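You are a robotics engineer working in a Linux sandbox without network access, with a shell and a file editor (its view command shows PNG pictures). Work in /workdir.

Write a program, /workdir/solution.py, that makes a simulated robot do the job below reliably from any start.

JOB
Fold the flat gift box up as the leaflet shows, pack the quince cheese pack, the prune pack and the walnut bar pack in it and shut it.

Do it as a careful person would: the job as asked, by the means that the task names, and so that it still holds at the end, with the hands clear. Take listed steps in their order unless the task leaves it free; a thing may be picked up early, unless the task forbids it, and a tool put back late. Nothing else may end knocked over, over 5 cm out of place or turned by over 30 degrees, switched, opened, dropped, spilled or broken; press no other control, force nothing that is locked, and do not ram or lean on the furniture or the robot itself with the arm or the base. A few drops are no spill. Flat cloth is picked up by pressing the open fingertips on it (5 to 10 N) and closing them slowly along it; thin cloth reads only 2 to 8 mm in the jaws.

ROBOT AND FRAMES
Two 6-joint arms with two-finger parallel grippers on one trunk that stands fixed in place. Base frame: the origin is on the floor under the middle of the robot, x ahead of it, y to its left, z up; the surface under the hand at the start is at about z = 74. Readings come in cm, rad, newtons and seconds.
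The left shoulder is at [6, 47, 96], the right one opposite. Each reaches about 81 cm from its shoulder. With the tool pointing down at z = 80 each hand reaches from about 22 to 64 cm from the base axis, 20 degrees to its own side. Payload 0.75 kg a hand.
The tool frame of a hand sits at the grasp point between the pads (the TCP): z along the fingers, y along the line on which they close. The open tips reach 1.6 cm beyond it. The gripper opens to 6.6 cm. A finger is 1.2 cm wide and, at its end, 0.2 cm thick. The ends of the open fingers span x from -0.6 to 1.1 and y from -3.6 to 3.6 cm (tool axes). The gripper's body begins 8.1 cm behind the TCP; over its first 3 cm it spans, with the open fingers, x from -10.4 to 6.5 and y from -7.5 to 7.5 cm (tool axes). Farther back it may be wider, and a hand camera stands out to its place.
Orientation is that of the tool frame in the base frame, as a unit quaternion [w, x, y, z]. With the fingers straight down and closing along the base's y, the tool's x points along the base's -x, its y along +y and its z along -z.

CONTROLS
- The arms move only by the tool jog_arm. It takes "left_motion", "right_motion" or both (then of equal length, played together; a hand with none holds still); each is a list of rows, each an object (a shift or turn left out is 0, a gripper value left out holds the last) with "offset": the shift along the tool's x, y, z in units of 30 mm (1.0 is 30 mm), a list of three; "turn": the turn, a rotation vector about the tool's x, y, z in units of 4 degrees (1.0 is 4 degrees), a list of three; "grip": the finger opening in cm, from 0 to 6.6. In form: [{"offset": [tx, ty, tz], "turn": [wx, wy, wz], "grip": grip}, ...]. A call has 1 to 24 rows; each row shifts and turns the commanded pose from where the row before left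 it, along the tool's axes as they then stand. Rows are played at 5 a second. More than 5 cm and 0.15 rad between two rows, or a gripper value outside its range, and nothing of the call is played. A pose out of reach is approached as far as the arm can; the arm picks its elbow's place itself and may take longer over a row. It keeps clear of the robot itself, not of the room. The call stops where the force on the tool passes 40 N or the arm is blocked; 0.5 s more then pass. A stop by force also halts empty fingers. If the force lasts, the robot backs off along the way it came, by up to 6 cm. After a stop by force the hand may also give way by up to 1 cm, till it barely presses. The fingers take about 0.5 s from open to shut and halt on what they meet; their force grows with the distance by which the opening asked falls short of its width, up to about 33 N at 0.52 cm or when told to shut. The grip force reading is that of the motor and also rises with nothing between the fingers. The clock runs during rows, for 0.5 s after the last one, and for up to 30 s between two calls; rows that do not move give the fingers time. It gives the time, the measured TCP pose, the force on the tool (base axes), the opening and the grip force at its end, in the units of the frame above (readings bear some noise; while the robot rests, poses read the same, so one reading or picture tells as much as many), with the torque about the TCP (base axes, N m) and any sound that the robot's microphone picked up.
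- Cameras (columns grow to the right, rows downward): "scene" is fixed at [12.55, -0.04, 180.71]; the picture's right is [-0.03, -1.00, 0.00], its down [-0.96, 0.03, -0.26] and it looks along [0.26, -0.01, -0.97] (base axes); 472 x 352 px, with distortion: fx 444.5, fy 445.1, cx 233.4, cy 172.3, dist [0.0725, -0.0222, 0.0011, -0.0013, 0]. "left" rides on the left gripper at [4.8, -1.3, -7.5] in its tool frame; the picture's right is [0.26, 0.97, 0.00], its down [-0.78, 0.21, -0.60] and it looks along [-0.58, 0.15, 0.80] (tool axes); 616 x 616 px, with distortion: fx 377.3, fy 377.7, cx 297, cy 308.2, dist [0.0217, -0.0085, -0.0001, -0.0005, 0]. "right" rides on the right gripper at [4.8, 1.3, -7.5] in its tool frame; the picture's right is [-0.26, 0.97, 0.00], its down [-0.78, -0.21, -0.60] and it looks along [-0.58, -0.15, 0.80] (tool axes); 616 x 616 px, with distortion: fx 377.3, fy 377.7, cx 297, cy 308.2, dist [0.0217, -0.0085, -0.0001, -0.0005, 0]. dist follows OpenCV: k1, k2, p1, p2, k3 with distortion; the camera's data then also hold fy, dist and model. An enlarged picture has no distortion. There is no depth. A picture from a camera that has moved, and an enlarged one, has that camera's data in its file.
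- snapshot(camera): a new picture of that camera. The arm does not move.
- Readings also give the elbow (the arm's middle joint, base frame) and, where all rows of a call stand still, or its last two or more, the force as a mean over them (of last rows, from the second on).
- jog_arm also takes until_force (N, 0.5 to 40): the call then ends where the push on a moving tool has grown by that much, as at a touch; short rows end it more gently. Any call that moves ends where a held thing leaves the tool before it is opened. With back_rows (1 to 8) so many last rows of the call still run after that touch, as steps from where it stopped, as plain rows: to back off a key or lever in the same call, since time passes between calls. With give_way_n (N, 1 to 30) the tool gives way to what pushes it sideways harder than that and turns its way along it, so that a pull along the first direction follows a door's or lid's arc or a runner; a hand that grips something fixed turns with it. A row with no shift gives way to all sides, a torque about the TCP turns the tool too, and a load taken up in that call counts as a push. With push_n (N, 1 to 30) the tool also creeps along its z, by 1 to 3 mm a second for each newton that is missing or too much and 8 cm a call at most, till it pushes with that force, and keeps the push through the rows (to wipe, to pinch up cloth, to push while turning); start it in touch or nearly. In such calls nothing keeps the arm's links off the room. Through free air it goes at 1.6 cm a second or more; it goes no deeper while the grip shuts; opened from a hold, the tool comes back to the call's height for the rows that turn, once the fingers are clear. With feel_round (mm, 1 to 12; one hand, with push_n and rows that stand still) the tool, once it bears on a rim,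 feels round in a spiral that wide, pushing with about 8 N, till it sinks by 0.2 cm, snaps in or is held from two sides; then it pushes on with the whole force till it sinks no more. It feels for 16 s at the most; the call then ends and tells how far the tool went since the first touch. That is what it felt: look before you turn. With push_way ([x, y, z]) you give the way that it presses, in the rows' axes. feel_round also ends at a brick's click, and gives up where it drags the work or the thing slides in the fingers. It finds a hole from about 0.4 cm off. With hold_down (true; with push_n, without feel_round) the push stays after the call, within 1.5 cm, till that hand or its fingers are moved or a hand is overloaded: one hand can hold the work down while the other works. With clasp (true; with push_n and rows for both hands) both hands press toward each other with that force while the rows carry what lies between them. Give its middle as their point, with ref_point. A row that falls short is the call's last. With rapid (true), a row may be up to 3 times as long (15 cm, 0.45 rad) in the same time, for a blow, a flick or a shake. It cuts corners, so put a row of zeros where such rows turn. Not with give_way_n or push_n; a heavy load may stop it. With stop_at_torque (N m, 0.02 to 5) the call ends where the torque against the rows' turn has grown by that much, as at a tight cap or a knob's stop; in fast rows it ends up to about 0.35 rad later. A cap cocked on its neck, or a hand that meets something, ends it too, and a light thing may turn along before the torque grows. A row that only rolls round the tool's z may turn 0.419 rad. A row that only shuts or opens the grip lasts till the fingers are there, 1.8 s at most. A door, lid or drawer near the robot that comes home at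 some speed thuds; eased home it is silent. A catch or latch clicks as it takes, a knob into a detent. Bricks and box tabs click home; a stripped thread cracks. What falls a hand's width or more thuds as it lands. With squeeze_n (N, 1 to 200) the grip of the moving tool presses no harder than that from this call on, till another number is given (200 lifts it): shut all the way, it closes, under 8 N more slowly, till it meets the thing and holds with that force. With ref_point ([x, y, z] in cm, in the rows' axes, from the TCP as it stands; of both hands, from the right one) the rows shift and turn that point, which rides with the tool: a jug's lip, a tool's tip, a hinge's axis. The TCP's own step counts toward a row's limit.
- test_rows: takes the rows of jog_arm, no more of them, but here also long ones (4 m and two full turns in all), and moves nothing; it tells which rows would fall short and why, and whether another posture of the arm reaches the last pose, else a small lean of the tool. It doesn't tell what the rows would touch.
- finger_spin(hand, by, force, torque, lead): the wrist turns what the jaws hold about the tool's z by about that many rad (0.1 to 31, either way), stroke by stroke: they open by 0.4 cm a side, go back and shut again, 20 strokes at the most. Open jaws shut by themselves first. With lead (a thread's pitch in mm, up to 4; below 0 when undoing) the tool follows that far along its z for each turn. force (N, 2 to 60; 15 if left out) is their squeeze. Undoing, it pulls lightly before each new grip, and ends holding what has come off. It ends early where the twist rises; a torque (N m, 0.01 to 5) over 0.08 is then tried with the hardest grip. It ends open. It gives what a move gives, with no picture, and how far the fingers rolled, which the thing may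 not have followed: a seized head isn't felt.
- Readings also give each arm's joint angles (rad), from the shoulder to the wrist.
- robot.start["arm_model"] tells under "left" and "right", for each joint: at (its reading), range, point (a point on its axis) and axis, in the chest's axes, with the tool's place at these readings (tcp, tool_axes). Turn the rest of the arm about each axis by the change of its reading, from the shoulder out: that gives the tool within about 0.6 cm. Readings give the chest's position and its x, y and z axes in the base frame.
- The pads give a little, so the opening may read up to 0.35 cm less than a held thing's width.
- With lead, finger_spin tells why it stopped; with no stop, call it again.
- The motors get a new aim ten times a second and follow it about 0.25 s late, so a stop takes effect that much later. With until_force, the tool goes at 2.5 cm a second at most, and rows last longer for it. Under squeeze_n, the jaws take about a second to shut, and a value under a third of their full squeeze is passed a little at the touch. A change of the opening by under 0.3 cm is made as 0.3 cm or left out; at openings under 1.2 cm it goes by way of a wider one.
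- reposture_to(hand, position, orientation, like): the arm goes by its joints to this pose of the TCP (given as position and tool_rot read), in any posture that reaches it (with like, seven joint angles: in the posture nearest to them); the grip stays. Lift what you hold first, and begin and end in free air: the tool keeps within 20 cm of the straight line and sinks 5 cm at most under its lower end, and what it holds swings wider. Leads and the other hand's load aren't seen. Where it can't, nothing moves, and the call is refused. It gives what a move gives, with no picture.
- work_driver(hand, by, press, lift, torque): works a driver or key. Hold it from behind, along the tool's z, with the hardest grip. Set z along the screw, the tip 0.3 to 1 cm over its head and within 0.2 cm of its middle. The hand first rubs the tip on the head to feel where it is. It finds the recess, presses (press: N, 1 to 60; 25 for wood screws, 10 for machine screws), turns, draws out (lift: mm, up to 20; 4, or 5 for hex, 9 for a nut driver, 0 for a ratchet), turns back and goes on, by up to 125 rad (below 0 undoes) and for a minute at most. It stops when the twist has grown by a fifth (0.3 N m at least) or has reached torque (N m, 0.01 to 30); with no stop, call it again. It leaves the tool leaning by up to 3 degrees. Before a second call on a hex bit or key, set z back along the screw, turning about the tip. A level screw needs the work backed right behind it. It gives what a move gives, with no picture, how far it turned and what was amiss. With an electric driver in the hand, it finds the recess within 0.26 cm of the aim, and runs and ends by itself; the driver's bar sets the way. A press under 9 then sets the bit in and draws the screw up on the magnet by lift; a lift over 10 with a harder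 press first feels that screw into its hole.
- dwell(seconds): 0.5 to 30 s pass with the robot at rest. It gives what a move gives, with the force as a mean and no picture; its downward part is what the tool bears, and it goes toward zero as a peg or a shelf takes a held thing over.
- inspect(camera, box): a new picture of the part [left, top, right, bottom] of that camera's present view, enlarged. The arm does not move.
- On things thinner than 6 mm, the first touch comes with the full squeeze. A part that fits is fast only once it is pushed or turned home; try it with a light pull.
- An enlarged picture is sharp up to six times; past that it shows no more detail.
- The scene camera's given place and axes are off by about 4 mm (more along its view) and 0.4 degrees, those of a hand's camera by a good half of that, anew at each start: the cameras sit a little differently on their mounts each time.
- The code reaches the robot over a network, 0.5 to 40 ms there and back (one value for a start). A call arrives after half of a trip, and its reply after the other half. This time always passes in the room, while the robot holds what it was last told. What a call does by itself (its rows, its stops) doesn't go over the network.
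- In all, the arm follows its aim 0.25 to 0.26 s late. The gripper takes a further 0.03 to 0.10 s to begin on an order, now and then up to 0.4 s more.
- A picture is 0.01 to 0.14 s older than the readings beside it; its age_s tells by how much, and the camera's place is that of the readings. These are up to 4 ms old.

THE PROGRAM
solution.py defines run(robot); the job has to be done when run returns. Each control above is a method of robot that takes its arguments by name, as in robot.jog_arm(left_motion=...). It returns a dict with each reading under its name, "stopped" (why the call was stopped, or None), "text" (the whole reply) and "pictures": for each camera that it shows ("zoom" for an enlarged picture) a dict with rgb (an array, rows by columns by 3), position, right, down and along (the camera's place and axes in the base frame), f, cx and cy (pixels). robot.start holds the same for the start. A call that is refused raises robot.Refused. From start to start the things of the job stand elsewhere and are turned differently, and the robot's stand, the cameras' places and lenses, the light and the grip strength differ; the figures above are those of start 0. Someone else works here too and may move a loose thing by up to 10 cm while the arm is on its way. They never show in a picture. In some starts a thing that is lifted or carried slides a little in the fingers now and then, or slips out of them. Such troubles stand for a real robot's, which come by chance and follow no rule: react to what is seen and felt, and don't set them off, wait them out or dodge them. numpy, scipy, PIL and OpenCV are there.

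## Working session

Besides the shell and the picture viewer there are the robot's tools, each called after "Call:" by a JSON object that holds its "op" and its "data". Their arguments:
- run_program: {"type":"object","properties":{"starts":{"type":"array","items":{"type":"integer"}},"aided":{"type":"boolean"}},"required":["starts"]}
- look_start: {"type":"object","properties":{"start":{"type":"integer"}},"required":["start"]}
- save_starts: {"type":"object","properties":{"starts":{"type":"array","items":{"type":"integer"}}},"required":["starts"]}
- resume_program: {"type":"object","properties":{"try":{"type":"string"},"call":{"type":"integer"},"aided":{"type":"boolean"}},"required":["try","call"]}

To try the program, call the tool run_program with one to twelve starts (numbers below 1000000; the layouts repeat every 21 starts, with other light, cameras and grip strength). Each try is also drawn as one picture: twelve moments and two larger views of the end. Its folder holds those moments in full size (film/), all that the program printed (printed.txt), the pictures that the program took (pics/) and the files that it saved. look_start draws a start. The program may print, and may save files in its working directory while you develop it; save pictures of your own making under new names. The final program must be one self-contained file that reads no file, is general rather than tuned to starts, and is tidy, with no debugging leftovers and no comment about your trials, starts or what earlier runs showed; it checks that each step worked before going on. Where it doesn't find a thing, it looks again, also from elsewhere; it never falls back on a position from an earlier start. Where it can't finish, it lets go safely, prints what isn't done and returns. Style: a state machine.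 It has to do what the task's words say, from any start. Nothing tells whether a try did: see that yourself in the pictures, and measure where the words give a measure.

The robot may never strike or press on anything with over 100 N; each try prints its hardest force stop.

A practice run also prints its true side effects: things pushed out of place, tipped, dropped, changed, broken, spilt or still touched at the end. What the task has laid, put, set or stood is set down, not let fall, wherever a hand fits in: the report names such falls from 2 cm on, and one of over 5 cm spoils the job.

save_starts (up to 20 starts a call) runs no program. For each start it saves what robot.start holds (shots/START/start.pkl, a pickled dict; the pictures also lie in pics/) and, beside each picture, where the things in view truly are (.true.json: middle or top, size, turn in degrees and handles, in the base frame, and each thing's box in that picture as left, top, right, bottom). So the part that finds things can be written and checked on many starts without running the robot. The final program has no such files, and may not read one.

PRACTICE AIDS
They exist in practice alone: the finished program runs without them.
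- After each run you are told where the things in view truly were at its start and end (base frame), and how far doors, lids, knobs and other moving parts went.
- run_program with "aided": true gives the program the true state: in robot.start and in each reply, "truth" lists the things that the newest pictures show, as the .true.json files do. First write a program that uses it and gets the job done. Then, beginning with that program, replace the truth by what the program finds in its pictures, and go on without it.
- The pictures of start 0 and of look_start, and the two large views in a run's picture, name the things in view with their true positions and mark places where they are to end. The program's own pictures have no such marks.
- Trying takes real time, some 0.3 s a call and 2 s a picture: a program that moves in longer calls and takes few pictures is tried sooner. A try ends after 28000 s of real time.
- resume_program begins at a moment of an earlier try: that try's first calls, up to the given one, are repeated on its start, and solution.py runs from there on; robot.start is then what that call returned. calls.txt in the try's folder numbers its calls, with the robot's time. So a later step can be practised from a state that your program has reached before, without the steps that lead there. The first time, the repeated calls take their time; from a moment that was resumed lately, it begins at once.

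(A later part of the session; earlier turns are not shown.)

Call:
{"op": "run_program", "data": {"starts": [0,2,9,16], "aided": true}}

```text
start 0: the program ran to its end; ended at 1309 s after 589 calls; force stops 0; side effects: none; picture: runs/044_start0/film.png
truly, at the start (base frame, cm): flat gift box middle [38.2, 10.6, 74.1], turned 9.0 degrees; quince cheese pack middle [41.9, -20.7, 75.1], turned -172.0 degrees; flat gift box inside top [38.2, 10.8, 74.3], turned 9.0 degrees; prune pack middle [57.0, -29.3, 75.1], turned -85.0 degrees; walnut bar pack middle [33.6, -25.4, 75.0], turned -78.0 degrees; flat gift box left side middle [27.2, 8.9, 74.1], turned to 0.0 degrees (shut 90.0, open 0.0); flat gift box front wall middle [40.1, -1.0, 74.1], turned to -0.0 degrees (shut 90.0, open 0.0); flat gift box back wall middle [36.4, 22.2, 74.1], turned to -0.0 degrees (shut 90.0, open 0.0); flat gift box left front ear middle [29.0, -2.7, 74.1], turned to -0.0 degrees (shut 90.0, open 0.0); flat gift box left back ear middle [25.4, 20.4, 74.1], turned to 0.0 degrees (shut 90.0, open 0.0); flat gift box wall top middle [40.5, -3.8, 74.1], turned to -0.0 degrees (shut 90.0, open 0.0); flat gift box right side middle [49.3, 12.4, 74.1], turned to 0.0 degrees (shut 90.0, open 0.0); flat gift box inner wall middle [41.0, -6.6, 74.1], turned to 0.0 degrees (shut 90.0, open 0.0); flat gift box right front ear middle [51.1, 0.8, 74.1], turned to -0.0 degrees (shut 90.0, open 0.0); flat gift box right back ear middle [47.5, 23.9, 74.1], turned to 0.0 degrees (shut 90.0, open 0.0); flat gift box lid middle [34.7, 33.3, 74.1], turned to 0.0 degrees (shut 90.0, open 0.0)
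truly, at the end (base frame, cm): flat gift box middle [38.2, -7.2, 74.1], turned -1.0 degrees; flat gift box wall top middle [38.1, -16.0, 79.3], turned to 81.7 degrees (shut 90.0, open 0.0); flat gift box left front ear middle [32.3, -15.9, 76.7], turned to 89.6 degrees (shut 90.0, open 0.0); flat gift box front wall middle [38.1, -16.3, 76.7], turned to 89.5 degrees (shut 90.0, open 0.0); flat gift box lid flap middle [38.1, -15.2, 77.4], turned to 88.0 degrees (shut 90.0, open 0.0); flat gift box inner wall middle [38.1, -15.6, 76.8], turned to 97.5 degrees (shut 90.0, open 0.0); flat gift box lid middle [38.2, -6.4, 79.4], turned to 91.6 degrees (shut 90.0, open 0.0); flat gift box left lid wing middle [30.1, -6.7, 77.4], turned to 91.1 degrees (shut 90.0, open 0.0); flat gift box left side middle [29.5, -7.0, 76.7], turned to 89.2 degrees (shut 90.0, open 0.0); flat gift box right lid wing middle [46.2, -6.9, 77.4], turned to 96.3 degrees (shut 90.0, open 0.0); flat gift box right side middle [46.9, -7.3, 76.7], turned to 89.2 degrees (shut 90.0, open 0.0)
truly, parts that move: flat gift box left side turns from 90 (shut) to 0 (open) degrees: 0 at the start, 0 to 143.8 on the way, 89.2 at the end; flat gift box front wall turns from 90 (shut) to 0 (open) degrees: -0 at the start, -0.1 to 90.4 on the way, 89.5 at the end; flat gift box back wall turns from 90 (shut) to 0 (open) degrees: -0 at the start, -2.1 to 90.5 on the way, 87.5 at the end; flat gift box left front ear turns from 90 (shut) to 0 (open) degrees: -0 at the start, -21.2 to 142.3 on the way, 89.6 at the end; flat gift box left back ear turns from 90 (shut) to 0 (open) degrees: 0 at the start, -21.2 to 141.9 on the way, 89.4 at the end; flat gift box wall top turns from 90 (shut) to 0 (open) degrees: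 -0 at the start, -0.5 to 91.2 on the way, 81.7 at the end; flat gift box right side turns from 90 (shut) to 0 (open) degrees: 0 at the start, 0 to 141.4 on the way, 89.2 at the end; flat gift box inner wall turns from 90 (shut) to 0 (open) degrees: 0 at the start, 0 to 104.9 on the way, 97.5 at the end
The box is folded, packed and shut.

start 2: the program ran to its end; ended at 1166 s after 527 calls; force stops 1, the hardest at 40 N; side effects: none; picture: runs/044_start2/film.png
truly, at the start (base frame, cm): flat gift box middle [32.3, 3.9, 74.1], turned 11.0 degrees; quince cheese pack middle [26.3, -44.6, 75.1], turned 72.0 degrees; flat gift box inside top [32.3, 4.0, 74.3], turned 11.0 degrees; prune pack middle [30.3, -29.4, 75.1], turned -116.0 degrees; walnut bar pack middle [43.8, -42.8, 75.0], turned -3.0 degrees; flat gift box front wall middle [34.5, -7.7, 74.1], turned to -0.0 degrees (shut 90.0, open 0.0); flat gift box left side middle [21.3, 1.8, 74.1], turned to 0.0 degrees (shut 90.0, open 0.0); flat gift box left front ear middle [23.5, -9.7, 74.1], turned to -0.0 degrees (shut 90.0, open 0.0); flat gift box wall top middle [35.0, -10.5, 74.1], turned to -0.0 degrees (shut 90.0, open 0.0); flat gift box inner wall middle [35.5, -13.3, 74.1], turned to 0.0 degrees (shut 90.0, open 0.0); flat gift box right side middle [43.4, 5.9, 74.1], turned to 0.0 degrees (shut 90.0, open 0.0); flat gift box right front ear middle [45.5, -5.7, 74.1], turned to -0.0 degrees (shut 90.0, open 0.0); flat gift box back wall middle [30.2, 15.4, 74.1], turned to -0.0 degrees (shut 90.0, open 0.0); flat gift box left back ear middle [19.2, 13.3, 74.1], turned to 0.0 degrees (shut 90.0, open 0.0); flat gift box right back ear middle [41.2, 17.4, 74.1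], turned to 0.0 degrees (shut 90.0, open 0.0); box leaflet middle [61.8, 4.0, 87.3], turned -100.0 degrees
truly, at the end (base frame, cm): flat gift box middle [36.0, -8.3, 74.1], turned 0.0 degrees; flat gift box wall top middle [36.0, -17.2, 79.3], turned to 81.6 degrees (shut 90.0, open 0.0); flat gift box left front ear middle [30.2, -17.2, 76.7], turned to 89.6 degrees (shut 90.0, open 0.0); flat gift box front wall middle [35.9, -17.5, 76.7], turned to 89.5 degrees (shut 90.0, open 0.0); flat gift box lid flap middle [36.0, -16.4, 77.7], turned to 88.6 degrees (shut 90.0, open 0.0); flat gift box inner wall middle [36.0, -16.8, 76.8], turned to 97.5 degrees (shut 90.0, open 0.0)
truly, parts that move: flat gift box front wall turns from 90 (shut) to 0 (open) degrees: -0 at the start, -0.2 to 90.5 on the way, 89.5 at the end; flat gift box left side turns from 90 (shut) to 0 (open) degrees: 0 at the start, 0 to 146.4 on the way, 89.1 at the end; flat gift box left front ear turns from 90 (shut) to 0 (open) degrees: -0 at the start, -27.9 to 141.3 on the way, 89.6 at the end; flat gift box wall top turns from 90 (shut) to 0 (open) degrees: -0 at the start, -1.2 to 95 on the way, 81.6 at the end; flat gift box inner wall turns from 90 (shut) to 0 (open) degrees: 0 at the start, 0 to 108.5 on the way, 97.5 at the end; flat gift box right side turns from 90 (shut) to 0 (open) degrees: 0 at the start, 0 to 141.3 on the way, 89.1 at the end; flat gift box right front ear turns from 90 (shut) to 0 (open) degrees: -0 at the start, -13.9 to 141.9 on the way, 89.6 at the end; flat gift box back wall turns from 90 (shut) to 0 (open) degrees: -0 at the start, -2.1 to 90.5 on the way, 87.4 at the end
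The box is folded, packed and shut.

start 9: the program ran to its end; ended at 84 s after 77 calls; force stops 0; side effects: none; picture: runs/044_start9/film.png
truly, at the start (base frame, cm): flat gift box middle [46.2, 8.3, 74.1], turned -14.0 degrees; quince cheese pack middle [35.4, -18.5, 75.1], turned -65.0 degrees; flat gift box inside top [46.2, 8.5, 74.3], turned -14.0 degrees; prune pack middle [41.1, -34.3, 75.1], turned -165.0 degrees; walnut bar pack middle [49.0, -23.1, 75.0], turned 125.0 degrees; flat gift box left side middle [35.3, 11.1, 74.1], turned to 0.0 degrees (shut 90.0, open 0.0); flat gift box left front ear middle [32.4, -0.3, 74.1], turned to -0.0 degrees (shut 90.0, open 0.0); flat gift box left back ear middle [38.2, 22.4, 74.1], turned to 0.0 degrees (shut 90.0, open 0.0); flat gift box front wall middle [43.3, -3.1, 74.1], turned to -0.0 degrees (shut 90.0, open 0.0); flat gift box wall top middle [42.6, -5.9, 74.1], turned to -0.0 degrees (shut 90.0, open 0.0); flat gift box back wall middle [49.1, 19.7, 74.1], turned to -0.0 degrees (shut 90.0, open 0.0); flat gift box inner wall middle [41.9, -8.6, 74.1], turned to 0.0 degrees (shut 90.0, open 0.0); flat gift box right side middle [57.1, 5.5, 74.1], turned to 0.0 degrees (shut 90.0, open 0.0); flat gift box right front ear middle [54.1, -5.9, 74.1], turned to -0.0 degrees (shut 90.0, open 0.0); flat gift box left lid wing middle [42.1, 33.4, 74.1], turned to 0.0 degrees (shut 90.0, open 0.0); flat gift box right back ear middle [59.9, 16.8, 74.1], turned to 0.0 degrees (shut 90.0, open 0.0)
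truly, at the end (base frame, cm): flat gift box middle [46.2, 8.3, 74.1], turned -14.0 degrees; quince cheese pack middle [35.4, -18.5, 75.1], turned -65.0 degrees; flat gift box inside top [46.2, 8.5, 74.3], turned -14.0 degrees; prune pack middle [41.1, -34.3, 75.1], turned -165.0 degrees; walnut bar pack middle [49.4, -41.2, 75.0], turned -180.0 degrees; flat gift box left lid wing middle [42.1, 33.4, 74.1], turned to 0.0 degrees (shut 90.0, open 0.0); flat gift box left back ear middle [38.2, 22.4, 74.1], turned to 0.0 degrees (shut 90.0, open 0.0); flat gift box lid middle [51.9, 30.5, 74.1], turned to 0.0 degrees (shut 90.0, open 0.0); flat gift box lid flap middle [54.5, 40.9, 74.1], turned to 0.0 degrees (shut 90.0, open 0.0); flat gift box back wall middle [49.1, 19.7, 74.1], turned to -0.0 degrees (shut 90.0, open 0.0); flat gift box left side middle [35.3, 11.1, 74.1], turned to 0.0 degrees (shut 90.0, open 0.0); flat gift box inner wall middle [41.9, -8.6, 74.1], turned to 0.0 degrees (shut 90.0, open 0.0); flat gift box right lid wing middle [61.8, 28.3, 74.1], turned to 0.0 degrees (shut 90.0, open 0.0)
truly, parts that move: flat gift box left side turns from 90 (shut) to 0 (open) degrees: 0 at the start, 0 to 0 on the way, 0 at the end; flat gift box left front ear turns from 90 (shut) to 0 (open) degrees: -0 at the start, -0 to -0 on the way, -0 at the end; flat gift box left back ear turns from 90 (shut) to 0 (open) degrees: 0 at the start, 0 to 0 on the way, 0 at the end; flat gift box front wall turns from 90 (shut) to 0 (open) degrees: -0 at the start, -0 to -0 on the way, -0 at the end; flat gift box wall top turns from 90 (shut) to 0 (open) degrees: -0 at the start, -0 to -0 on the way, -0 at the end; flat gift box back wall turns from 90 (shut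) to 0 (open) degrees: -0 at the start, -0 to -0 on the way, -0 at the end; flat gift box inner wall turns from 90 (shut) to 0 (open) degrees: 0 at the start, 0 to 0 on the way, 0 at the end; flat gift box right side turns from 90 (shut) to 0 (open) degrees: 0 at the start, 0 to 0 on the way, 0 at the end
Not done: the step "clear" and all after it, since there is no free place on the table.

start 16: the program ran to its end; ended at 119 s after 103 calls; force stops 0; side effects: none; picture: runs/044_start16/film.png
truly, at the start (base frame, cm): flat gift box middle [50.8, 21.3, 74.1], turned -9.0 degrees; quince cheese pack middle [40.8, -30.9, 75.1], turned -174.0 degrees; flat gift box inside top [50.8, 21.5, 74.3], turned -9.0 degrees; prune pack middle [41.0, -13.5, 75.1], turned 131.0 degrees; walnut bar pack middle [57.1, -10.8, 75.0], turned 104.0 degrees; flat gift box left front ear middle [37.9, 11.5, 74.1], turned to -0.0 degrees (shut 90.0, open 0.0); flat gift box left side middle [39.7, 23.1, 74.1], turned to 0.0 degrees (shut 90.0, open 0.0); flat gift box front wall middle [48.9, 9.7, 74.1], turned to -0.0 degrees (shut 90.0, open 0.0); flat gift box wall top middle [48.5, 6.9, 74.1], turned to -0.0 degrees (shut 90.0, open 0.0); flat gift box inner wall middle [48.0, 4.1, 74.1], turned to 0.0 degrees (shut 90.0, open 0.0); flat gift box left back ear middle [41.5, 34.6, 74.1], turned to 0.0 degrees (shut 90.0, open 0.0); flat gift box back wall middle [52.6, 32.9, 74.1], turned to -0.0 degrees (shut 90.0, open 0.0); flat gift box right front ear middle [60.0, 8.0, 74.1], turned to -0.0 degrees (shut 90.0, open 0.0); flat gift box right side middle [61.9, 19.6, 74.1], turned to 0.0 degrees (shut 90.0, open 0.0); flat gift box right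 back ear middle [63.7, 31.1, 74.1], turned to 0.0 degrees (shut 90.0, open 0.0); flat gift box left lid wing middle [44.3, 45.9, 74.1], turned to 0.0 degrees (shut 90.0, open 0.0)
truly, at the end (base frame, cm): flat gift box middle [50.8, 21.3, 74.1], turned -9.0 degrees; quince cheese pack middle [40.8, -30.9, 75.1], turned -174.0 degrees; flat gift box inside top [50.8, 21.5, 74.3], turned -9.0 degrees; prune pack middle [44.5, -40.0, 75.1], turned 131.0 degrees; walnut bar pack middle [57.1, -10.8, 75.0], turned 104.0 degrees; flat gift box left side middle [39.7, 23.1, 74.1], turned to 0.0 degrees (shut 90.0, open 0.0); flat gift box left front ear middle [37.9, 11.5, 74.1], turned to -0.0 degrees (shut 90.0, open 0.0); flat gift box left back ear middle [41.5, 34.6, 74.1], turned to 0.0 degrees (shut 90.0, open 0.0); flat gift box front wall middle [48.9, 9.7, 74.1], turned to -0.0 degrees (shut 90.0, open 0.0); flat gift box wall top middle [48.5, 6.9, 74.1], turned to -0.0 degrees (shut 90.0, open 0.0); flat gift box inner wall middle [48.0, 4.1, 74.1], turned to 0.0 degrees (shut 90.0, open 0.0); flat gift box back wall middle [52.6, 32.9, 74.1], turned to -0.0 degrees (shut 90.0, open 0.0)
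truly, parts that move: flat gift box left front ear turns from 90 (shut) to 0 (open) degrees: -0 at the start, -0 to -0 on the way, -0 at the end; flat gift box left side turns from 90 (shut) to 0 (open) degrees: 0 at the start, 0 to 0 on the way, 0 at the end; flat gift box front wall turns from 90 (shut) to 0 (open) degrees: -0 at the start, -0 to -0 on the way, -0 at the end; flat gift box wall top turns from 90 (shut) to 0 (open) degrees: -0 at the start, -0 to -0 on the way, -0 at the end; flat gift box inner wall turns from 90 (shut) to 0 (open) degrees: 0 at the start, 0 to 0 on the way, 0 at the end; flat gift box left back ear turns from 90 (shut) to 0 (open) degrees: 0 at the start, 0 to 0 on the way, 0 at the end; flat gift box back wall turns from 90 (shut) to 0 (open) degrees: -0 at the start, -0 to -0 on the way, -0 at the end; flat gift box right front ear turns from 90 (shut) to 0 (open) degrees: -0 at the start, -0 to -0 on the way, -0 at the end
Not done: the step "clear" and all after it, since the walnut pack is out of reach.
```

```bash
cd /workdir/dev; ls; wc -l *.py; ./s 044 | head -120
```

```text
arms.py
base.py
dbg.py
e1.py
job.py
kin.py
l
mk
model.py
off.py
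old
plan.py
s
see.py
task.py
tt
v
x.py
   197 arms.py
    39 base.py
    76 dbg.py
     4 e1.py
   864 job.py
    45 kin.py
    37 model.py
    71 off.py
   136 plan.py
   375 see.py
   210 task.py
     9 x.py
  2063 total
044_start0 orient0 calibrate4 clear21 
  !! clear 44 the quince pack is not between the fingers
     sides67 > > (far_fe -11/-0) (far_be -15/-0) ears141 > > > front_up258 front_top281 > front_roll310 front_tabs321 click back_up334 wings_in353 flap_in387 wings_upright404 > (back -0/14) (far_wing 81/93) 
  !! wings_upright 431 the fold "far_wing" has sprung back
     
  !! wings_upright 451 the fold "far_wing" has sprung back
     > lid_up494 pack511 shut_lid564 
  END back?=88 front=90 inner=98 near_be?=89 near_fe=90 near_wing=91 near=89 lid=92 flap=88 far_be?=89 far_fe?=90 far_wing=96 far=89 top=82 real=2145
044_start16 orient0 calibrate4 clear23 
  !! clear 42 the walnut pack is out of reach
     
  !! clear 58 the walnut pack is out of reach
     
  !! clear 73 the walnut pack is out of reach
     
  !! clear 88 the walnut pack is out of reach
     
  !! clear 103 the walnut pack is out of reach
     
  END  real=168
044_start2 orient0 calibrate4 clear20 sides26 (far_fe -14/-1) (far_be -15/-1) > ears87 > 
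  !! ears 113 stopped in row 3 (right hand): the force on the tool passed its limit at 40 N (the readings are from after the st
     > > front_up207 front_top230 front_roll246 front_tabs255 click back_up268 wings_in288 > flap_in333 wings_upright350 > (far_wing 81/92) 
  !! wings_upright 402 the fold "far_wing" has sprung back
     lid_up427 pack443 shut_lid498 
  END back?=87 front=90 inner=98 near_be?=89 near_fe=90 near_wing?=90 near?=89 lid?=91 flap=89 far_be?=89 far_fe?=90 far_wing?=93 far?=89 top=82 real=1879
044_start9 orient0 calibrate4 clear23 
  !! clear 40 there is no free place on the table
     
  !! clear 50 there is no free place on the table
     
  !! clear 59 there is no free place on the table
     
  !! clear 68 there is no free place on the table
     
  !! clear 77 there is no free place on the table
     
  END  real=121
```

```bash
cd /workdir/dev; cat base.py kin.py model.py plan.py arms.py
```

```text
import copy
import itertools
import math
import re
import numpy as np
import cv2
from scipy.optimize import least_squares
from scipy.spatial.transform import Rotation as Rot

def unit(v):
    v = np.asarray(v, float)
    return v / np.linalg.norm(v)
def rotv(v): return Rot.from_rotvec(np.asarray(v, float)).as_matrix()
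def rot(axis, deg): return rotv(unit(axis) * math.radians(deg))
def logR(R): return Rot.from_matrix(R).as_rotvec()
def qmat(q): return Rot.from_quat([q[1], q[2], q[3], q[0]]).as_matrix()
def matq(R):
    q = Rot.from_matrix(R).as_quat(); return [float(q[3]), float(q[0]), float(q[1]), float(q[2])]
def tool(z, y):
    z = unit(z); y = np.asarray(y, float); y = unit(y - z * (y @ z))
    return np.column_stack([np.cross(y, z), y, z])
def tand(a):
    return math.tan(math.radians(a))


def polar(a):
    return math.cos(math.radians(a)), math.sin(math.radians(a))
def f1(v, n=1): return np.round(np.asarray(v, float), n).tolist()

def log(*a):
    with open('log.txt', 'a') as f: print(*a, file=f)
SHORT = {'left side': 'near', 'right side': 'far', 'left front ear': 'near_fe', 'right front ear': 'far_fe', 'left back ear': 'near_be', 'right back ear': 'far_be', 'front wall': 'front', 'wall top': 'top', 'inner wall': 'inner', 'back wall': 'back', 'lid': 'lid', 'left lid wing': 'near_wing', 'right lid wing': 'far_wing', 'lid flap': 'flap'}
def project(pic, P):
    P = np.atleast_2d(np.asarray(P, float)) - pic['position']
    z = P @ pic['along']; x = P @ pic['right'] / z; y = P @ pic['down'] / z
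    if 'dist' in pic:
        k1, k2, p1, p2, k3 = pic['dist']; r2 = x * x + y * y; k = 1 + r2 * (k1 + r2 * (k2 + r2 * k3))
        x, y = x * k + 2 * p1 * x * y + p2 * (r2 + 2 * x * x), y * k + p1 * (r2 + 2 * y * y) + 2 * p2 * x * y
    return np.column_stack([pic['f'] * x + pic['cx'], pic.get('fy', pic['f']) * y + pic['cy']])
UPPER, UPPER_BEND, FORE, WRIST = 30.594, 0.1974, 30.0, 19.97
LIMITS = np.array([[-3.054, 3.054], [-1.815, 1.2217], [0.035, 3.106], [-3.054, 3.054], [-1.832, 2.199], [-3.054, 3.054]])
SHOULDER = np.array([6.0, -47.0, 96.0])
MIRROR = {'left': np.diag([1.0, -1.0, 1.0]), 'right': np.eye(3)}
TOOL0 = np.array([[0.0, 0, 1], [0, 1, 0], [-1, 0, 0]])
def Rx(a): c, s = math.cos(a), math.sin(a); return np.array([[1, 0, 0], [0, c, -s], [0, s, c]])
def Ry(a): c, s = math.cos(a), math.sin(a); return np.array([[c, 0, s], [0, 1, 0], [-s, 0, c]])
def Rz(a): c, s = math.cos(a), math.sin(a); return np.array([[c, -s, 0], [s, c, 0], [0, 0, 1]])
def fk(h, q, full=False):
    M = MIRROR[h]; A = Rz(q[0])
    e = SHOULDER + A @ Ry(q[1] + UPPER_BEND) @ [0, 0, UPPER]
    F = A @ Ry(q[1] + q[2] - math.pi / 2); w = e + F[:, 0] * FORE
    G = F @ Rx(q[3]); H = G @ Ry(q[4]); R = H @ Rx(q[5]) @ TOOL0
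    p = w + R[:, 2] * WRIST
    if full:
        s = -1 if h == 'left' else 1
        axes = [s * M @ a for a in (A[:, 2], A[:, 1], A[:, 1], F[:, 0], G[:, 1], H[:, 0])]
        pts = [M @ a for a in (SHOULDER, SHOULDER, e, w, w, w)]
        return M @ p, M @ R @ M, np.array(axes), np.array(pts)
    return M @ p, M @ R @ M
def postures(h, p, R):
    """For one pose or an array of them: the joint angles, the elbow's place, and how far the pose is beyond reach."""
    M = MIRROR[h]
    w = (p - R[..., 2] * WRIST) @ M - SHOULDER
    span = np.linalg.norm(w, axis=-1)
    bend = np.arccos(np.clip((span ** 2 - UPPER ** 2 - FORE ** 2) / (2 * UPPER * FORE), -1, 1))
    swing = np.arctan2(w[..., 1], w[..., 0])
    upper = np.arccos(w[..., 2] / span) - np.arctan2(FORE * np.sin(bend), UPPER + FORE * np.cos(bend))
    F = Rot.from_euler('ZY', np.stack([swing, upper + bend - math.pi / 2], -1).reshape(-1, 2)).as_matrix().reshape(R.shape)
    W = F.swapaxes(-1, -2) @ M @ R @ M @ TOOL0.T
    q = np.stack([swing, upper - UPPER_BEND, bend + UPPER_BEND, np.arctan2(W[..., 1, 0], -W[..., 2, 0]),
                  np.arccos(np.clip(W[..., 0, 0], -1, 1)), np.arctan2(W[..., 0, 1], W[..., 0, 2])], -1)
    return q, (SHOULDER + w - F[..., 0] * FORE) @ M, np.maximum(span - UPPER - FORE, 0)
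def ik(h, p, R, near=None):
    """The joint angles for a pose, of its two wrist postures the nearer one; None beyond reach."""
    q, _, beyond = postures(h, p, R)
    if beyond > 0 or near is None:
        return None if beyond > 0 else q
    both = np.array([q, q * [1, 1, 1, 1, -1, 1] + [0, 0, 0, math.pi, 0, math.pi]])
    both[:, 3::2] = near[3::2] + (both[:, 3::2] - near[3::2] + math.pi) % (2 * math.pi) - math.pi
    return both[np.abs(both - near).sum(1).argmin()]
def jac(h, q):
    p, R, ax, pt = fk(h, q, True)
    return np.vstack([np.cross(ax, p - pt).T, ax.T])
def joints(r, h): return np.delete(np.array(r[h + '_joint angles'], float), 2)
CARD = 0.3
def _mirror(poly): return [(-x, y) for x, y in poly][::-1]
def _flip(poly): return [(x, -y) for x, y in poly][::-1]
def _sym(half): return list(half) + _mirror(half)
_SIDE = [(8.65, -8.83), (13.72, -8.83), (13.72, 8.83), (8.65, 8.83)]
_FEAR = [(8.97, -14.72), (12.5, -14.72), (13.5, -12.73), (13.5, -8.83), (8.97, -8.83)]
_BEAR = [(8.97, 8.83), (13.5, 8.83), (13.5, 12.55), (12.5, 14.52), (8.97, 14.52)]
_WING = [(8.25, 14.8), (9.05, 14.97), (9.85, 15.5), (10.65, 16.45), (11.5, 17.8), (12.4, 19.45), (12.4, 28.95), (8.25, 30.55)]
# name: parent, a point of the crease, its axis, outline (anticlockwise, in the flat blank)
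PANELS = {
    'base': (None, None, None, _sym([(8.65, -9.16), (8.65, 9.16)])),
    'far': ('base', (8.65, 0), (0, -1), _SIDE),
    'near': ('base', (-8.65, 0), (0, 1), _mirror(_SIDE)),
    'far_fe': ('far', (0, -8.83), (-1, 0), _FEAR),
    'near_fe': ('near', (0, -8.83), (-1, 0), _mirror(_FEAR)),
    'far_be': ('far', (0, 8.83), (1, 0), _BEAR),
    'near_be': ('near', (0, 8.83), (1, 0), _mirror(_BEAR)),
    'front': ('base', (0, -9.16), (-1, 0), _sym([(8.72, -14.26), (8.72, -9.16)])),
    'top': ('front', (0, -14.26), (-1, 0), _sym([(8.35, -14.93), (8.35, -14.26)])),
    'inner': ('top', (0, -14.93), (-1, 0), _sym([(3.0, -19.72), (3.2, -20.04), (6.25, -20.04), (6.45, -19.72), (8.03, -19.72), (8.33, -14.93)])),
    'back': ('base', (0, 9.16), (1, 0), _sym([(8.62, 9.16), (8.62, 14.26)])),
    'lid': ('back', (0, 14.26), (1, 0), _sym([(8.22, 14.26), (8.22, 31.3)])),
    'far_wing': ('lid', (8.25, 0), (0, -1), _WING),
    'near_wing': ('lid', (-8.25, 0), (0, 1), _mirror(_WING)),
    'flap': ('lid', (0, 31.3), (1, 0), _sym([(7.68, 31.3), (6.5, 35.5)])),
}
def panel_frames(ang):
    """Each panel's (R, t): flat blank coordinates (z = 0 in mid card) to box coordinates."""
    tipped, pivot = Rx(math.radians(ang.get('tilt', 0.0))), np.array([0, -9.31, -CARD / 2])
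    out = {'base': (tipped, pivot - tipped @ pivot)}
    for n, (par, pt, ax, _) in PANELS.items():
        if par is None: continue
        a = math.radians(ang.get(n, 0.0)); c = np.array([pt[0], pt[1], 0.0])
        Q = Rx(a * ax[0]) if ax[0] else Ry(a * ax[1])
        R, t = out[par]
        out[n] = (R @ Q, t + R @ (c - Q @ c))
    return out
HANDS = ('left', 'right')
OTHER = {'left': 'right', 'right': 'left'}
TABLE, TIP = 74.0, 1.6
UP = np.array([0.0, 0.0, 1.0])
PLATE_EDGE, PLATE_Z = 17.3, (84.0, 88.0)
HAND_BALLS = np.array([[0, -5.4, -9, 2.9], [0, -1.8, -9, 2.9], [0, 1.8, -9, 2.9], [0, 5.4, -9, 2.9], [5, 0, -8.3, 2.0],
                       [-8.3, 0, -11.3, 2.9], [-4, 0, -11.5, 2.2], [0, 0, -13, 3.0], [0, 0, -17, 3.3], [0, 0, -20, 3.7]])
FINGER_BALLS = np.array([[0, 0.25, 0.9, 0.6], [0, 0.55, -0.8, 1.15], [0, 1.0, -3.0, 1.8], [0, 1.5, -5.6, 2.4]])
FINGERS = 2 * len(FINGER_BALLS)
RADII = np.r_[FINGER_BALLS[:, 3], FINGER_BALLS[:, 3], HAND_BALLS[:, 3], 4.2, 4.2, [3.6] * 5]
STAY = np.eye(3)[None], np.zeros((1, 3))


class Aim:
    """A pose of the TCP, the opening, the force that the point `at` (tool axes) is to exert there, and the folds by then."""
    folds = {}

    def __init__(self, p, R, grip=None, force=(0, 0, 0), at=(0, 0, TIP)):
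        self.p, self.R, self.grip = np.array(p, float), R, grip
        self.force, self.at = np.array(force, float), np.array(at, float)

    def moved(self, shift, grip=None, force=(0, 0, 0)):
        return Aim(self.p + shift, self.R, self.grip if grip is None else grip, force, self.at)


def finger_edges(grip, sides=(1, -1)):
    """Points along the long edges of the tapering fingers, in tool axes."""
    u = np.arange(0, 6.5, 0.1)
    return np.vstack([np.column_stack([a * (0.6 + 0.3 * u), s * (grip / 2 + t * (0.2 + 0.4 * u)), TIP - u])
                      for s in sides for a in (1, -1) for t in (0, 1)])


def hand_balls(grip):
    """Balls (x, y, z, radius) that cover the fingers and then the hand, in tool axes."""
    finger = FINGER_BALLS + [0, grip / 2, 0, 0]
    return np.vstack([finger, finger * [1, -1, 1, 1], HAND_BALLS])


def placed_balls(p, R, elbow, local):
    """The balls of the hand and then of the forearm, for one pose or an array of them."""
    wrist = (p - R[..., 2] * WRIST)[..., None, :]
    forearm = wrist + np.linspace(0.15, 1, 7)[:, None] * (elbow[..., None, :] - wrist)
    centres = np.concatenate([p[..., None, :] + local[..., :3] @ R.swapaxes(-1, -2), forearm], -2)
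    return np.concatenate([centres, np.broadcast_to(RADII[:, None], (*centres.shape[:-1], 1))], -1)


def arm_balls(h, q, grip):
    p, R, _, pts = fk(h, q, True)
    return placed_balls(p, R, pts[2], hand_balls(grip))


def silhouette(h, q, grip):
    """Balls that cover the whole arm."""
    pts = fk(h, q, True)[3]
    return np.vstack([arm_balls(h, q, grip)] + [[*(pts[1] + t * (pts[2] - pts[1])), 4.5] for t in np.linspace(0, 1, 7)])


def gap(a, b):
    return np.min(np.linalg.norm(a[:, None, :3] - b[None, :, :3], axis=2) - a[:, None, 3] - b[None, :, 3])


def plate_gap(balls):
    out = np.maximum(balls[..., 0:3:2] - [PLATE_EDGE, PLATE_Z[1]], 0)
    out[..., 1] += np.maximum(PLATE_Z[0] - balls[..., 2], 0)
    return np.min(np.linalg.norm(out, axis=-1) - balls[..., 3], -1)


def box_gap(balls, box):
    """How far the balls stay from the panels, each taken as the rectangle round it."""
    Rs, ts = box.frames()
    local = np.einsum('pbi,pij->pbj', balls[None, :, :3] - ts[:, None], Rs)
    out = np.maximum(np.maximum(PANEL_LOW[:, None] - local, local - PANEL_HIGH[:, None]), 0)
    return np.min(np.linalg.norm(out, axis=2) - balls[:, 3])


PANEL_LOW = np.array([[*np.min(p[3], 0), -CARD / 2] for p in PANELS.values()])
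PANEL_HIGH = np.array([[*np.max(p[3], 0), CARD / 2] for p in PANELS.values()])


class Room:
    """What stands round the work: the robot's own plate, the table and the leaflet."""

    def __init__(self):
        self.near_edge = PLATE_EDGE
        self.foot, self.top = None, None
        self.least_y = 2.0

    def leaflet_gap(self, balls):
        if self.foot is None:
            return 99.0
        a, b = self.foot
        along = unit(b - a)
        s, d, z = (balls[..., :2] - a) @ along, (balls[..., :2] - a) @ [along[1], -along[0]], balls[..., 2] - TABLE
        front = z * math.sin(LEAFLET_LEAN) - d * math.cos(LEAFLET_LEAN)
        return np.min(np.max([front, -s, s - LEAFLET[0], z - LEAFLET[1]], 0) - balls[..., 3], -1)

    def box_gap(self, corners):
        """How well a box stands: clear of the leaflet and the robot, with its base on the table."""
        points = np.concatenate([corners, 0 * corners[..., :1]], -1)
        return np.minimum(np.minimum(self.leaflet_gap(points), plate_gap(points)), corners[..., :4, 0].min(-1) - self.near_edge + 2.5)

    def on_table(self, points):
        i, j = np.clip(np.round((points[:, :2] - MAP_LOW) / CELL).astype(int), 0, np.array(MAP_SHAPE) - 1).T
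        return self.top[i, j].all()

    def places(self):
        """Places (x, y, yaw) to which the box may be slid."""
        return np.array(list(itertools.product(np.arange(30.0, 46), np.arange(self.least_y, 11, 2.0), np.radians(range(-10, 11, 5)))))

    def gap(self, balls):
        table = np.min(balls[..., FINGERS:, 2] - balls[..., FINGERS:, 3], -1) - TABLE
        return np.minimum(np.minimum(plate_gap(balls) + 0.3, table), self.leaflet_gap(balls) - 0.3)


def ease(q):
    """How far postures are from the ends of the arm's reach and of its joints, weighed like centimetres."""
    stretch = np.sqrt(UPPER ** 2 + FORE ** 2 + 2 * UPPER * FORE * np.cos(q[..., 2] - UPPER_BEND))
    joints = np.minimum(q - LIMITS[:, 0], LIMITS[:, 1] - q).min(-1)
    return np.min([59.6 - stretch, 12 * (joints - 0.08), 10 * (q[..., 4] - 0.25)], 0)


def moved_by(moves, points):
    """These points after each of the moves, which are a turn and a shift."""
    return np.asarray(points) @ moves[0].swapaxes(1, 2) + moves[1][:, None]


def swept(h, aims, room, box=None, moves=STAY):
    """The least room that a hand has at these aims after each move of the work, and the balls that it fills after the first."""
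    P, R = moved_by(moves, [a.p for a in aims]), moves[0][:, None] @ np.array([a.R for a in aims])
    q, elbows, beyond = postures(h, P, R)
    balls = placed_balls(P, R, elbows, np.array([hand_balls(6.6 if a.grip is None else a.grip) for a in aims]))
    least = np.minimum(ease(np.unwrap(q, axis=1)) - 3 * beyond, room.gap(balls)).min(1)
    for a, filled in zip(aims, balls[0]):
        if box is not None and a.folds is not None:
            least = np.minimum(least, box_gap(filled[FINGERS:], box.bent(a.folds)) + 1.2)
    return least, np.vstack(balls[0])
STIFF = np.array([80.0, 165.0, 130.0, 22.0, 35.0, 18.0])
SLACK = np.array([0.006, 0.012, 0.006, 0.006, 0.003, 0.007])
SAG = np.array([0, 0.042, 0.031, 0.03, 0.06, 0])
DOWN = tool([0, 0, -1], [0, 1, 0])
SIDE = {'left': 1, 'right': -1}


class Setback(Exception):
    """A step did not go as planned."""


class Arms:
    """Moves the soft arms to true poses: allows for their sag, friction and reading errors, and for wanted forces."""

    def __init__(self, robot):
        self.robot, self.last = robot, robot.start
        self.est, self.room, self.clicks = Estimate(), Room(), 0
        self.sent, self.aim, self.q, self.carrying = {}, {}, {}, False
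        self.rests = {h: (33, 36 * SIDE[h], 102) for h in HANDS}
        self.slack = {h: np.zeros(6) for h in HANDS}
        self.bias = {h: np.zeros(6) for h in HANDS}
        for h in HANDS:
            self.adopt(h)

    def call(self, control, **args):
        try:
            reply = getattr(self.robot, control)(**args)
        except self.robot.Refused as refusal:
            for h in HANDS:
                self.adopt(h, keep_command=True)
            raise Setback(str(refusal)) from None
        if 'left_position' in reply:
            self.last = reply
        self.clicks += str(reply.get('heard')).count('click')
        return reply

    def read(self, h):
        return np.array(self.last[h + '_position'], float), qmat(self.last[h + '_tool_rot'])

    def read_joints(self, h):
        q = np.delete(np.array(self.last[h + '_joint angles'], float), 2)
        exact = ik(h, *self.read(h), q)
        return q if exact is None else exact

    def opening(self, h):
        return self.last[h + '_gripper_width']

    def posture(self, h):
        return self.read_joints(h) + self.est.x[OFFSET[h]]

    def pose(self, h):
        return fk(h, self.posture(h))

    def balls(self, h):
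        return arm_balls(h, self.posture(h), self.opening(h))

    def miss(self, h):
        (p, R), a = self.pose(h), self.aim[h]
        return p - a.p + (R - a.R) @ a.at

    def adopt(self, h, keep_command=False):
        self.q[h], self.aim[h] = self.posture(h), Aim(*self.pose(h))
        if not keep_command:
            self.sent[h] = self.read(h)
        self.slack[h][:] = 0

    def reposture(self, h, p, R):
        self.call('reposture_to', hand=h, position=[float(v) for v in p], orientation=matq(R))
        self.adopt(h)
        self.sent[h] = (np.array(p, float), R)

    def command(self, h, a):
        """The pose to be sent so that the hand comes to the aim."""
        q = ik(h, a.p, a.R, self.q[h])
        if q is None or (q < LIMITS[:, 0]).any() or (q > LIMITS[:, 1]).any():
            raise Setback('a pose is out of reach')
        self.bias[h] *= math.exp(-np.abs(q - self.q[h]).max() / 0.6)
        self.slack[h] = np.clip(self.slack[h] + 3 * (q - self.q[h]), -SLACK, SLACK)
        self.q[h] = q
        _, _, axes, pts = fk(h, q, True)
        torque = np.cross(axes, a.p + a.R @ a.at - pts) @ a.force / 100
        sag = SAG * (np.cross(axes, a.p - a.R[:, 2] * 10 - pts) @ [0, 0, -0.01])
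        return fk(h, q - self.est.x[OFFSET[h]] + self.slack[h] + self.bias[h] - sag + torque / STIFF)

    def play(self, aims, **options):
        """Sends both hands through their lists of aims, a row or more for each; card may slip on the way."""
        rows, poses, origin = {h: [] for h in aims}, {h: [self.sent[h]] for h in aims}, []
        for i in range(max(len(v) for v in aims.values())):
            steps = {}
            for h, seq in aims.items():
                a = seq[min(i, len(seq) - 1)]
                (p, R), (p2, R2) = poses[h][-1], self.command(h, a)
                steps[h] = p, R, p2 - p, logR(R.T @ R2), a.grip
            n = max(math.ceil(max(np.linalg.norm(d) / 4.5, np.linalg.norm(w) / 0.14, 1)) for _, _, d, w, _ in steps.values())
            origin += [i] * n
            for h, (p, R, d, w, grip) in steps.items():
                for j in range(1, n + 1):
                    row = {'offset': (poses[h][-1][1].T @ d / n / 3).tolist(), 'turn': (np.degrees(w) / n / 4).tolist()}
                    rows[h].append(row if grip is None else dict(row, grip=float(grip)))
                    poses[h].append((p + d * j / n, R @ rotv(w * j / n)))
        self.aim.update({h: seq[-1] for h, seq in aims.items()})
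        for k in range(0, len(origin), 24):
            reply = self.call('jog_arm', **{h + '_motion': v[k:k + 24] for h, v in rows.items()}, **options)
            short = [line for line in reply['text'].splitlines() if 'out of reach' in line]
            why = reply['stopped'] or ' '.join(short)
            row = re.search(r'row (\d+)', why)
            played = min(k + (int(row[1]) if row else 24), len(origin))
            self.sent.update({h: v[played] for h, v in poses.items()})
            if not why:
                continue
            rest = {h: aims[h][min(origin[played - 1], len(aims[h]) - 1):] if h in aims else [self.aim[h]] for h in HANDS}
            for h in HANDS:
                self.adopt(h, keep_command=not reply['stopped'] and h + ' hand' not in why)
            if 'left the tool' not in why or self.carrying:
                raise Setback(why)
            return self.play(rest, **options)

    @staticmethod
    def between(a, way, step=2.5, turn=5.5):
        """Aims in short steps from a through the way, each leg straight for its point `at`."""
        out = []
        for b in way:
            w, start, end = logR(a.R.T @ b.R), a.p + a.R @ b.at, b.p + b.R @ b.at
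            n = math.ceil(max(1, np.linalg.norm(end - start) / step, math.degrees(np.linalg.norm(w)) / turn,
                              np.linalg.norm(b.force - a.force) / 6) - 1e-6)
            for t in np.arange(1, n + 1) / n:
                R = a.R @ rotv(w * t)
                grip = b.grip if None in (a.grip, b.grip) else a.grip + (b.grip - a.grip) * t
                out.append(Aim(start + (end - start) * t - R @ b.at, R, grip, a.force + (b.force - a.force) * t, b.at))
            a = b
        return out

    def go(self, ways, step=2.5, turn=5.5, **options):
        self.play({h: self.between(self.aim[h], way, step, turn) for h, way in ways.items()}, **options)

    def settle(self, h, tolerance=0.15):
        """Corrects what the hand still misses of its aim, in free air."""
        for _ in range(2):
            if np.linalg.norm(self.miss(h)) < tolerance:
                return
            d = self.q[h] - self.posture(h)
            self.bias[h] += 0.6 * d
            self.slack[h] = np.clip(self.slack[h] + d * (np.abs(d) > 0.0015), -SLACK, SLACK)
            self.play({h: [self.aim[h]]})

    def dwell(self, seconds):
        self.call('dwell', seconds=seconds)

    def home(self, h):
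        return Aim(self.rests[h], DOWN, 6.6)

    def route(self, h, stops, grip):
        """Aims along straight lines in joint space through these postures."""
        out, a = [], self.q[h]
        for b in stops:
            n = int(np.max(np.abs(b - a) / [0.055, 0.055, 0.07, 0.12, 0.12, 0.135])) + 1
            out += [Aim(*fk(h, a + (b - a) * (i + 1) / n), grip) for i in range(n)]
            a = b
        return out

    def raised(self, h, a, height):
        """The posture of an aim lifted to this height, drawn toward the shoulder as far as reach demands."""
        q = ik(h, a.p, a.R)
        inward = unit((MIRROR[h] @ SHOULDER - a.p) * [1, 1, 0])
        for d in range(0, 20, 2):
            up = ik(h, a.p + UP * max(0, height - a.p[2]) + inward * d, a.R, q)
            if up is not None and ease(up) > 0.5:
                return up
        return q

    def travel(self, h, goal):
        """Takes a hand through free air to an aim, by the shortest of several ways that has room."""
        end = ik(h, goal.p, goal.R)
        if end is None:
            raise Setback('a pose is out of reach')
        here, home = Aim(*fk(h, self.q[h])), ik(h, self.home(h).p, DOWN)
        ways = [[end]]
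        for height in (86, 92, 100):
            a, b = self.raised(h, here, height), self.raised(h, goal, height)
            ways += [[a, end], [b, end], [a, b, end], [a, np.r_[home[:5], a[5]], np.r_[home[:5], b[5]], b, end]]
        other, box, best = self.balls(OTHER[h]), self.est.box(), None
        grip = self.opening(h) if goal.grip is None else goal.grip
        for stops in ways:
            aims = self.route(h, stops, goal.grip)
            rooms, q = [], self.q[h]
            for a in [here] + aims:
                q = ik(h, a.p, a.R, q)
                balls = arm_balls(h, q, grip)
                rooms.append(min(2.0, self.room.gap(balls), gap(balls, other), box_gap(balls, box), balls[:FINGERS, 2].min() - TABLE - 3))
            k = np.arange(len(rooms))
            wanted = np.minimum(2.0, np.minimum(rooms[0] + 0.3 * k, rooms[-1] + 0.3 * k[::-1]))
            cost = len(aims) + 100 * max(0, np.max(wanted - rooms) - 0.3)
            if best is None or cost < best[0]:
                best = cost, aims
            if cost == len(aims):
                break
        self.play({h: best[1][:-1] + [goal]})
```

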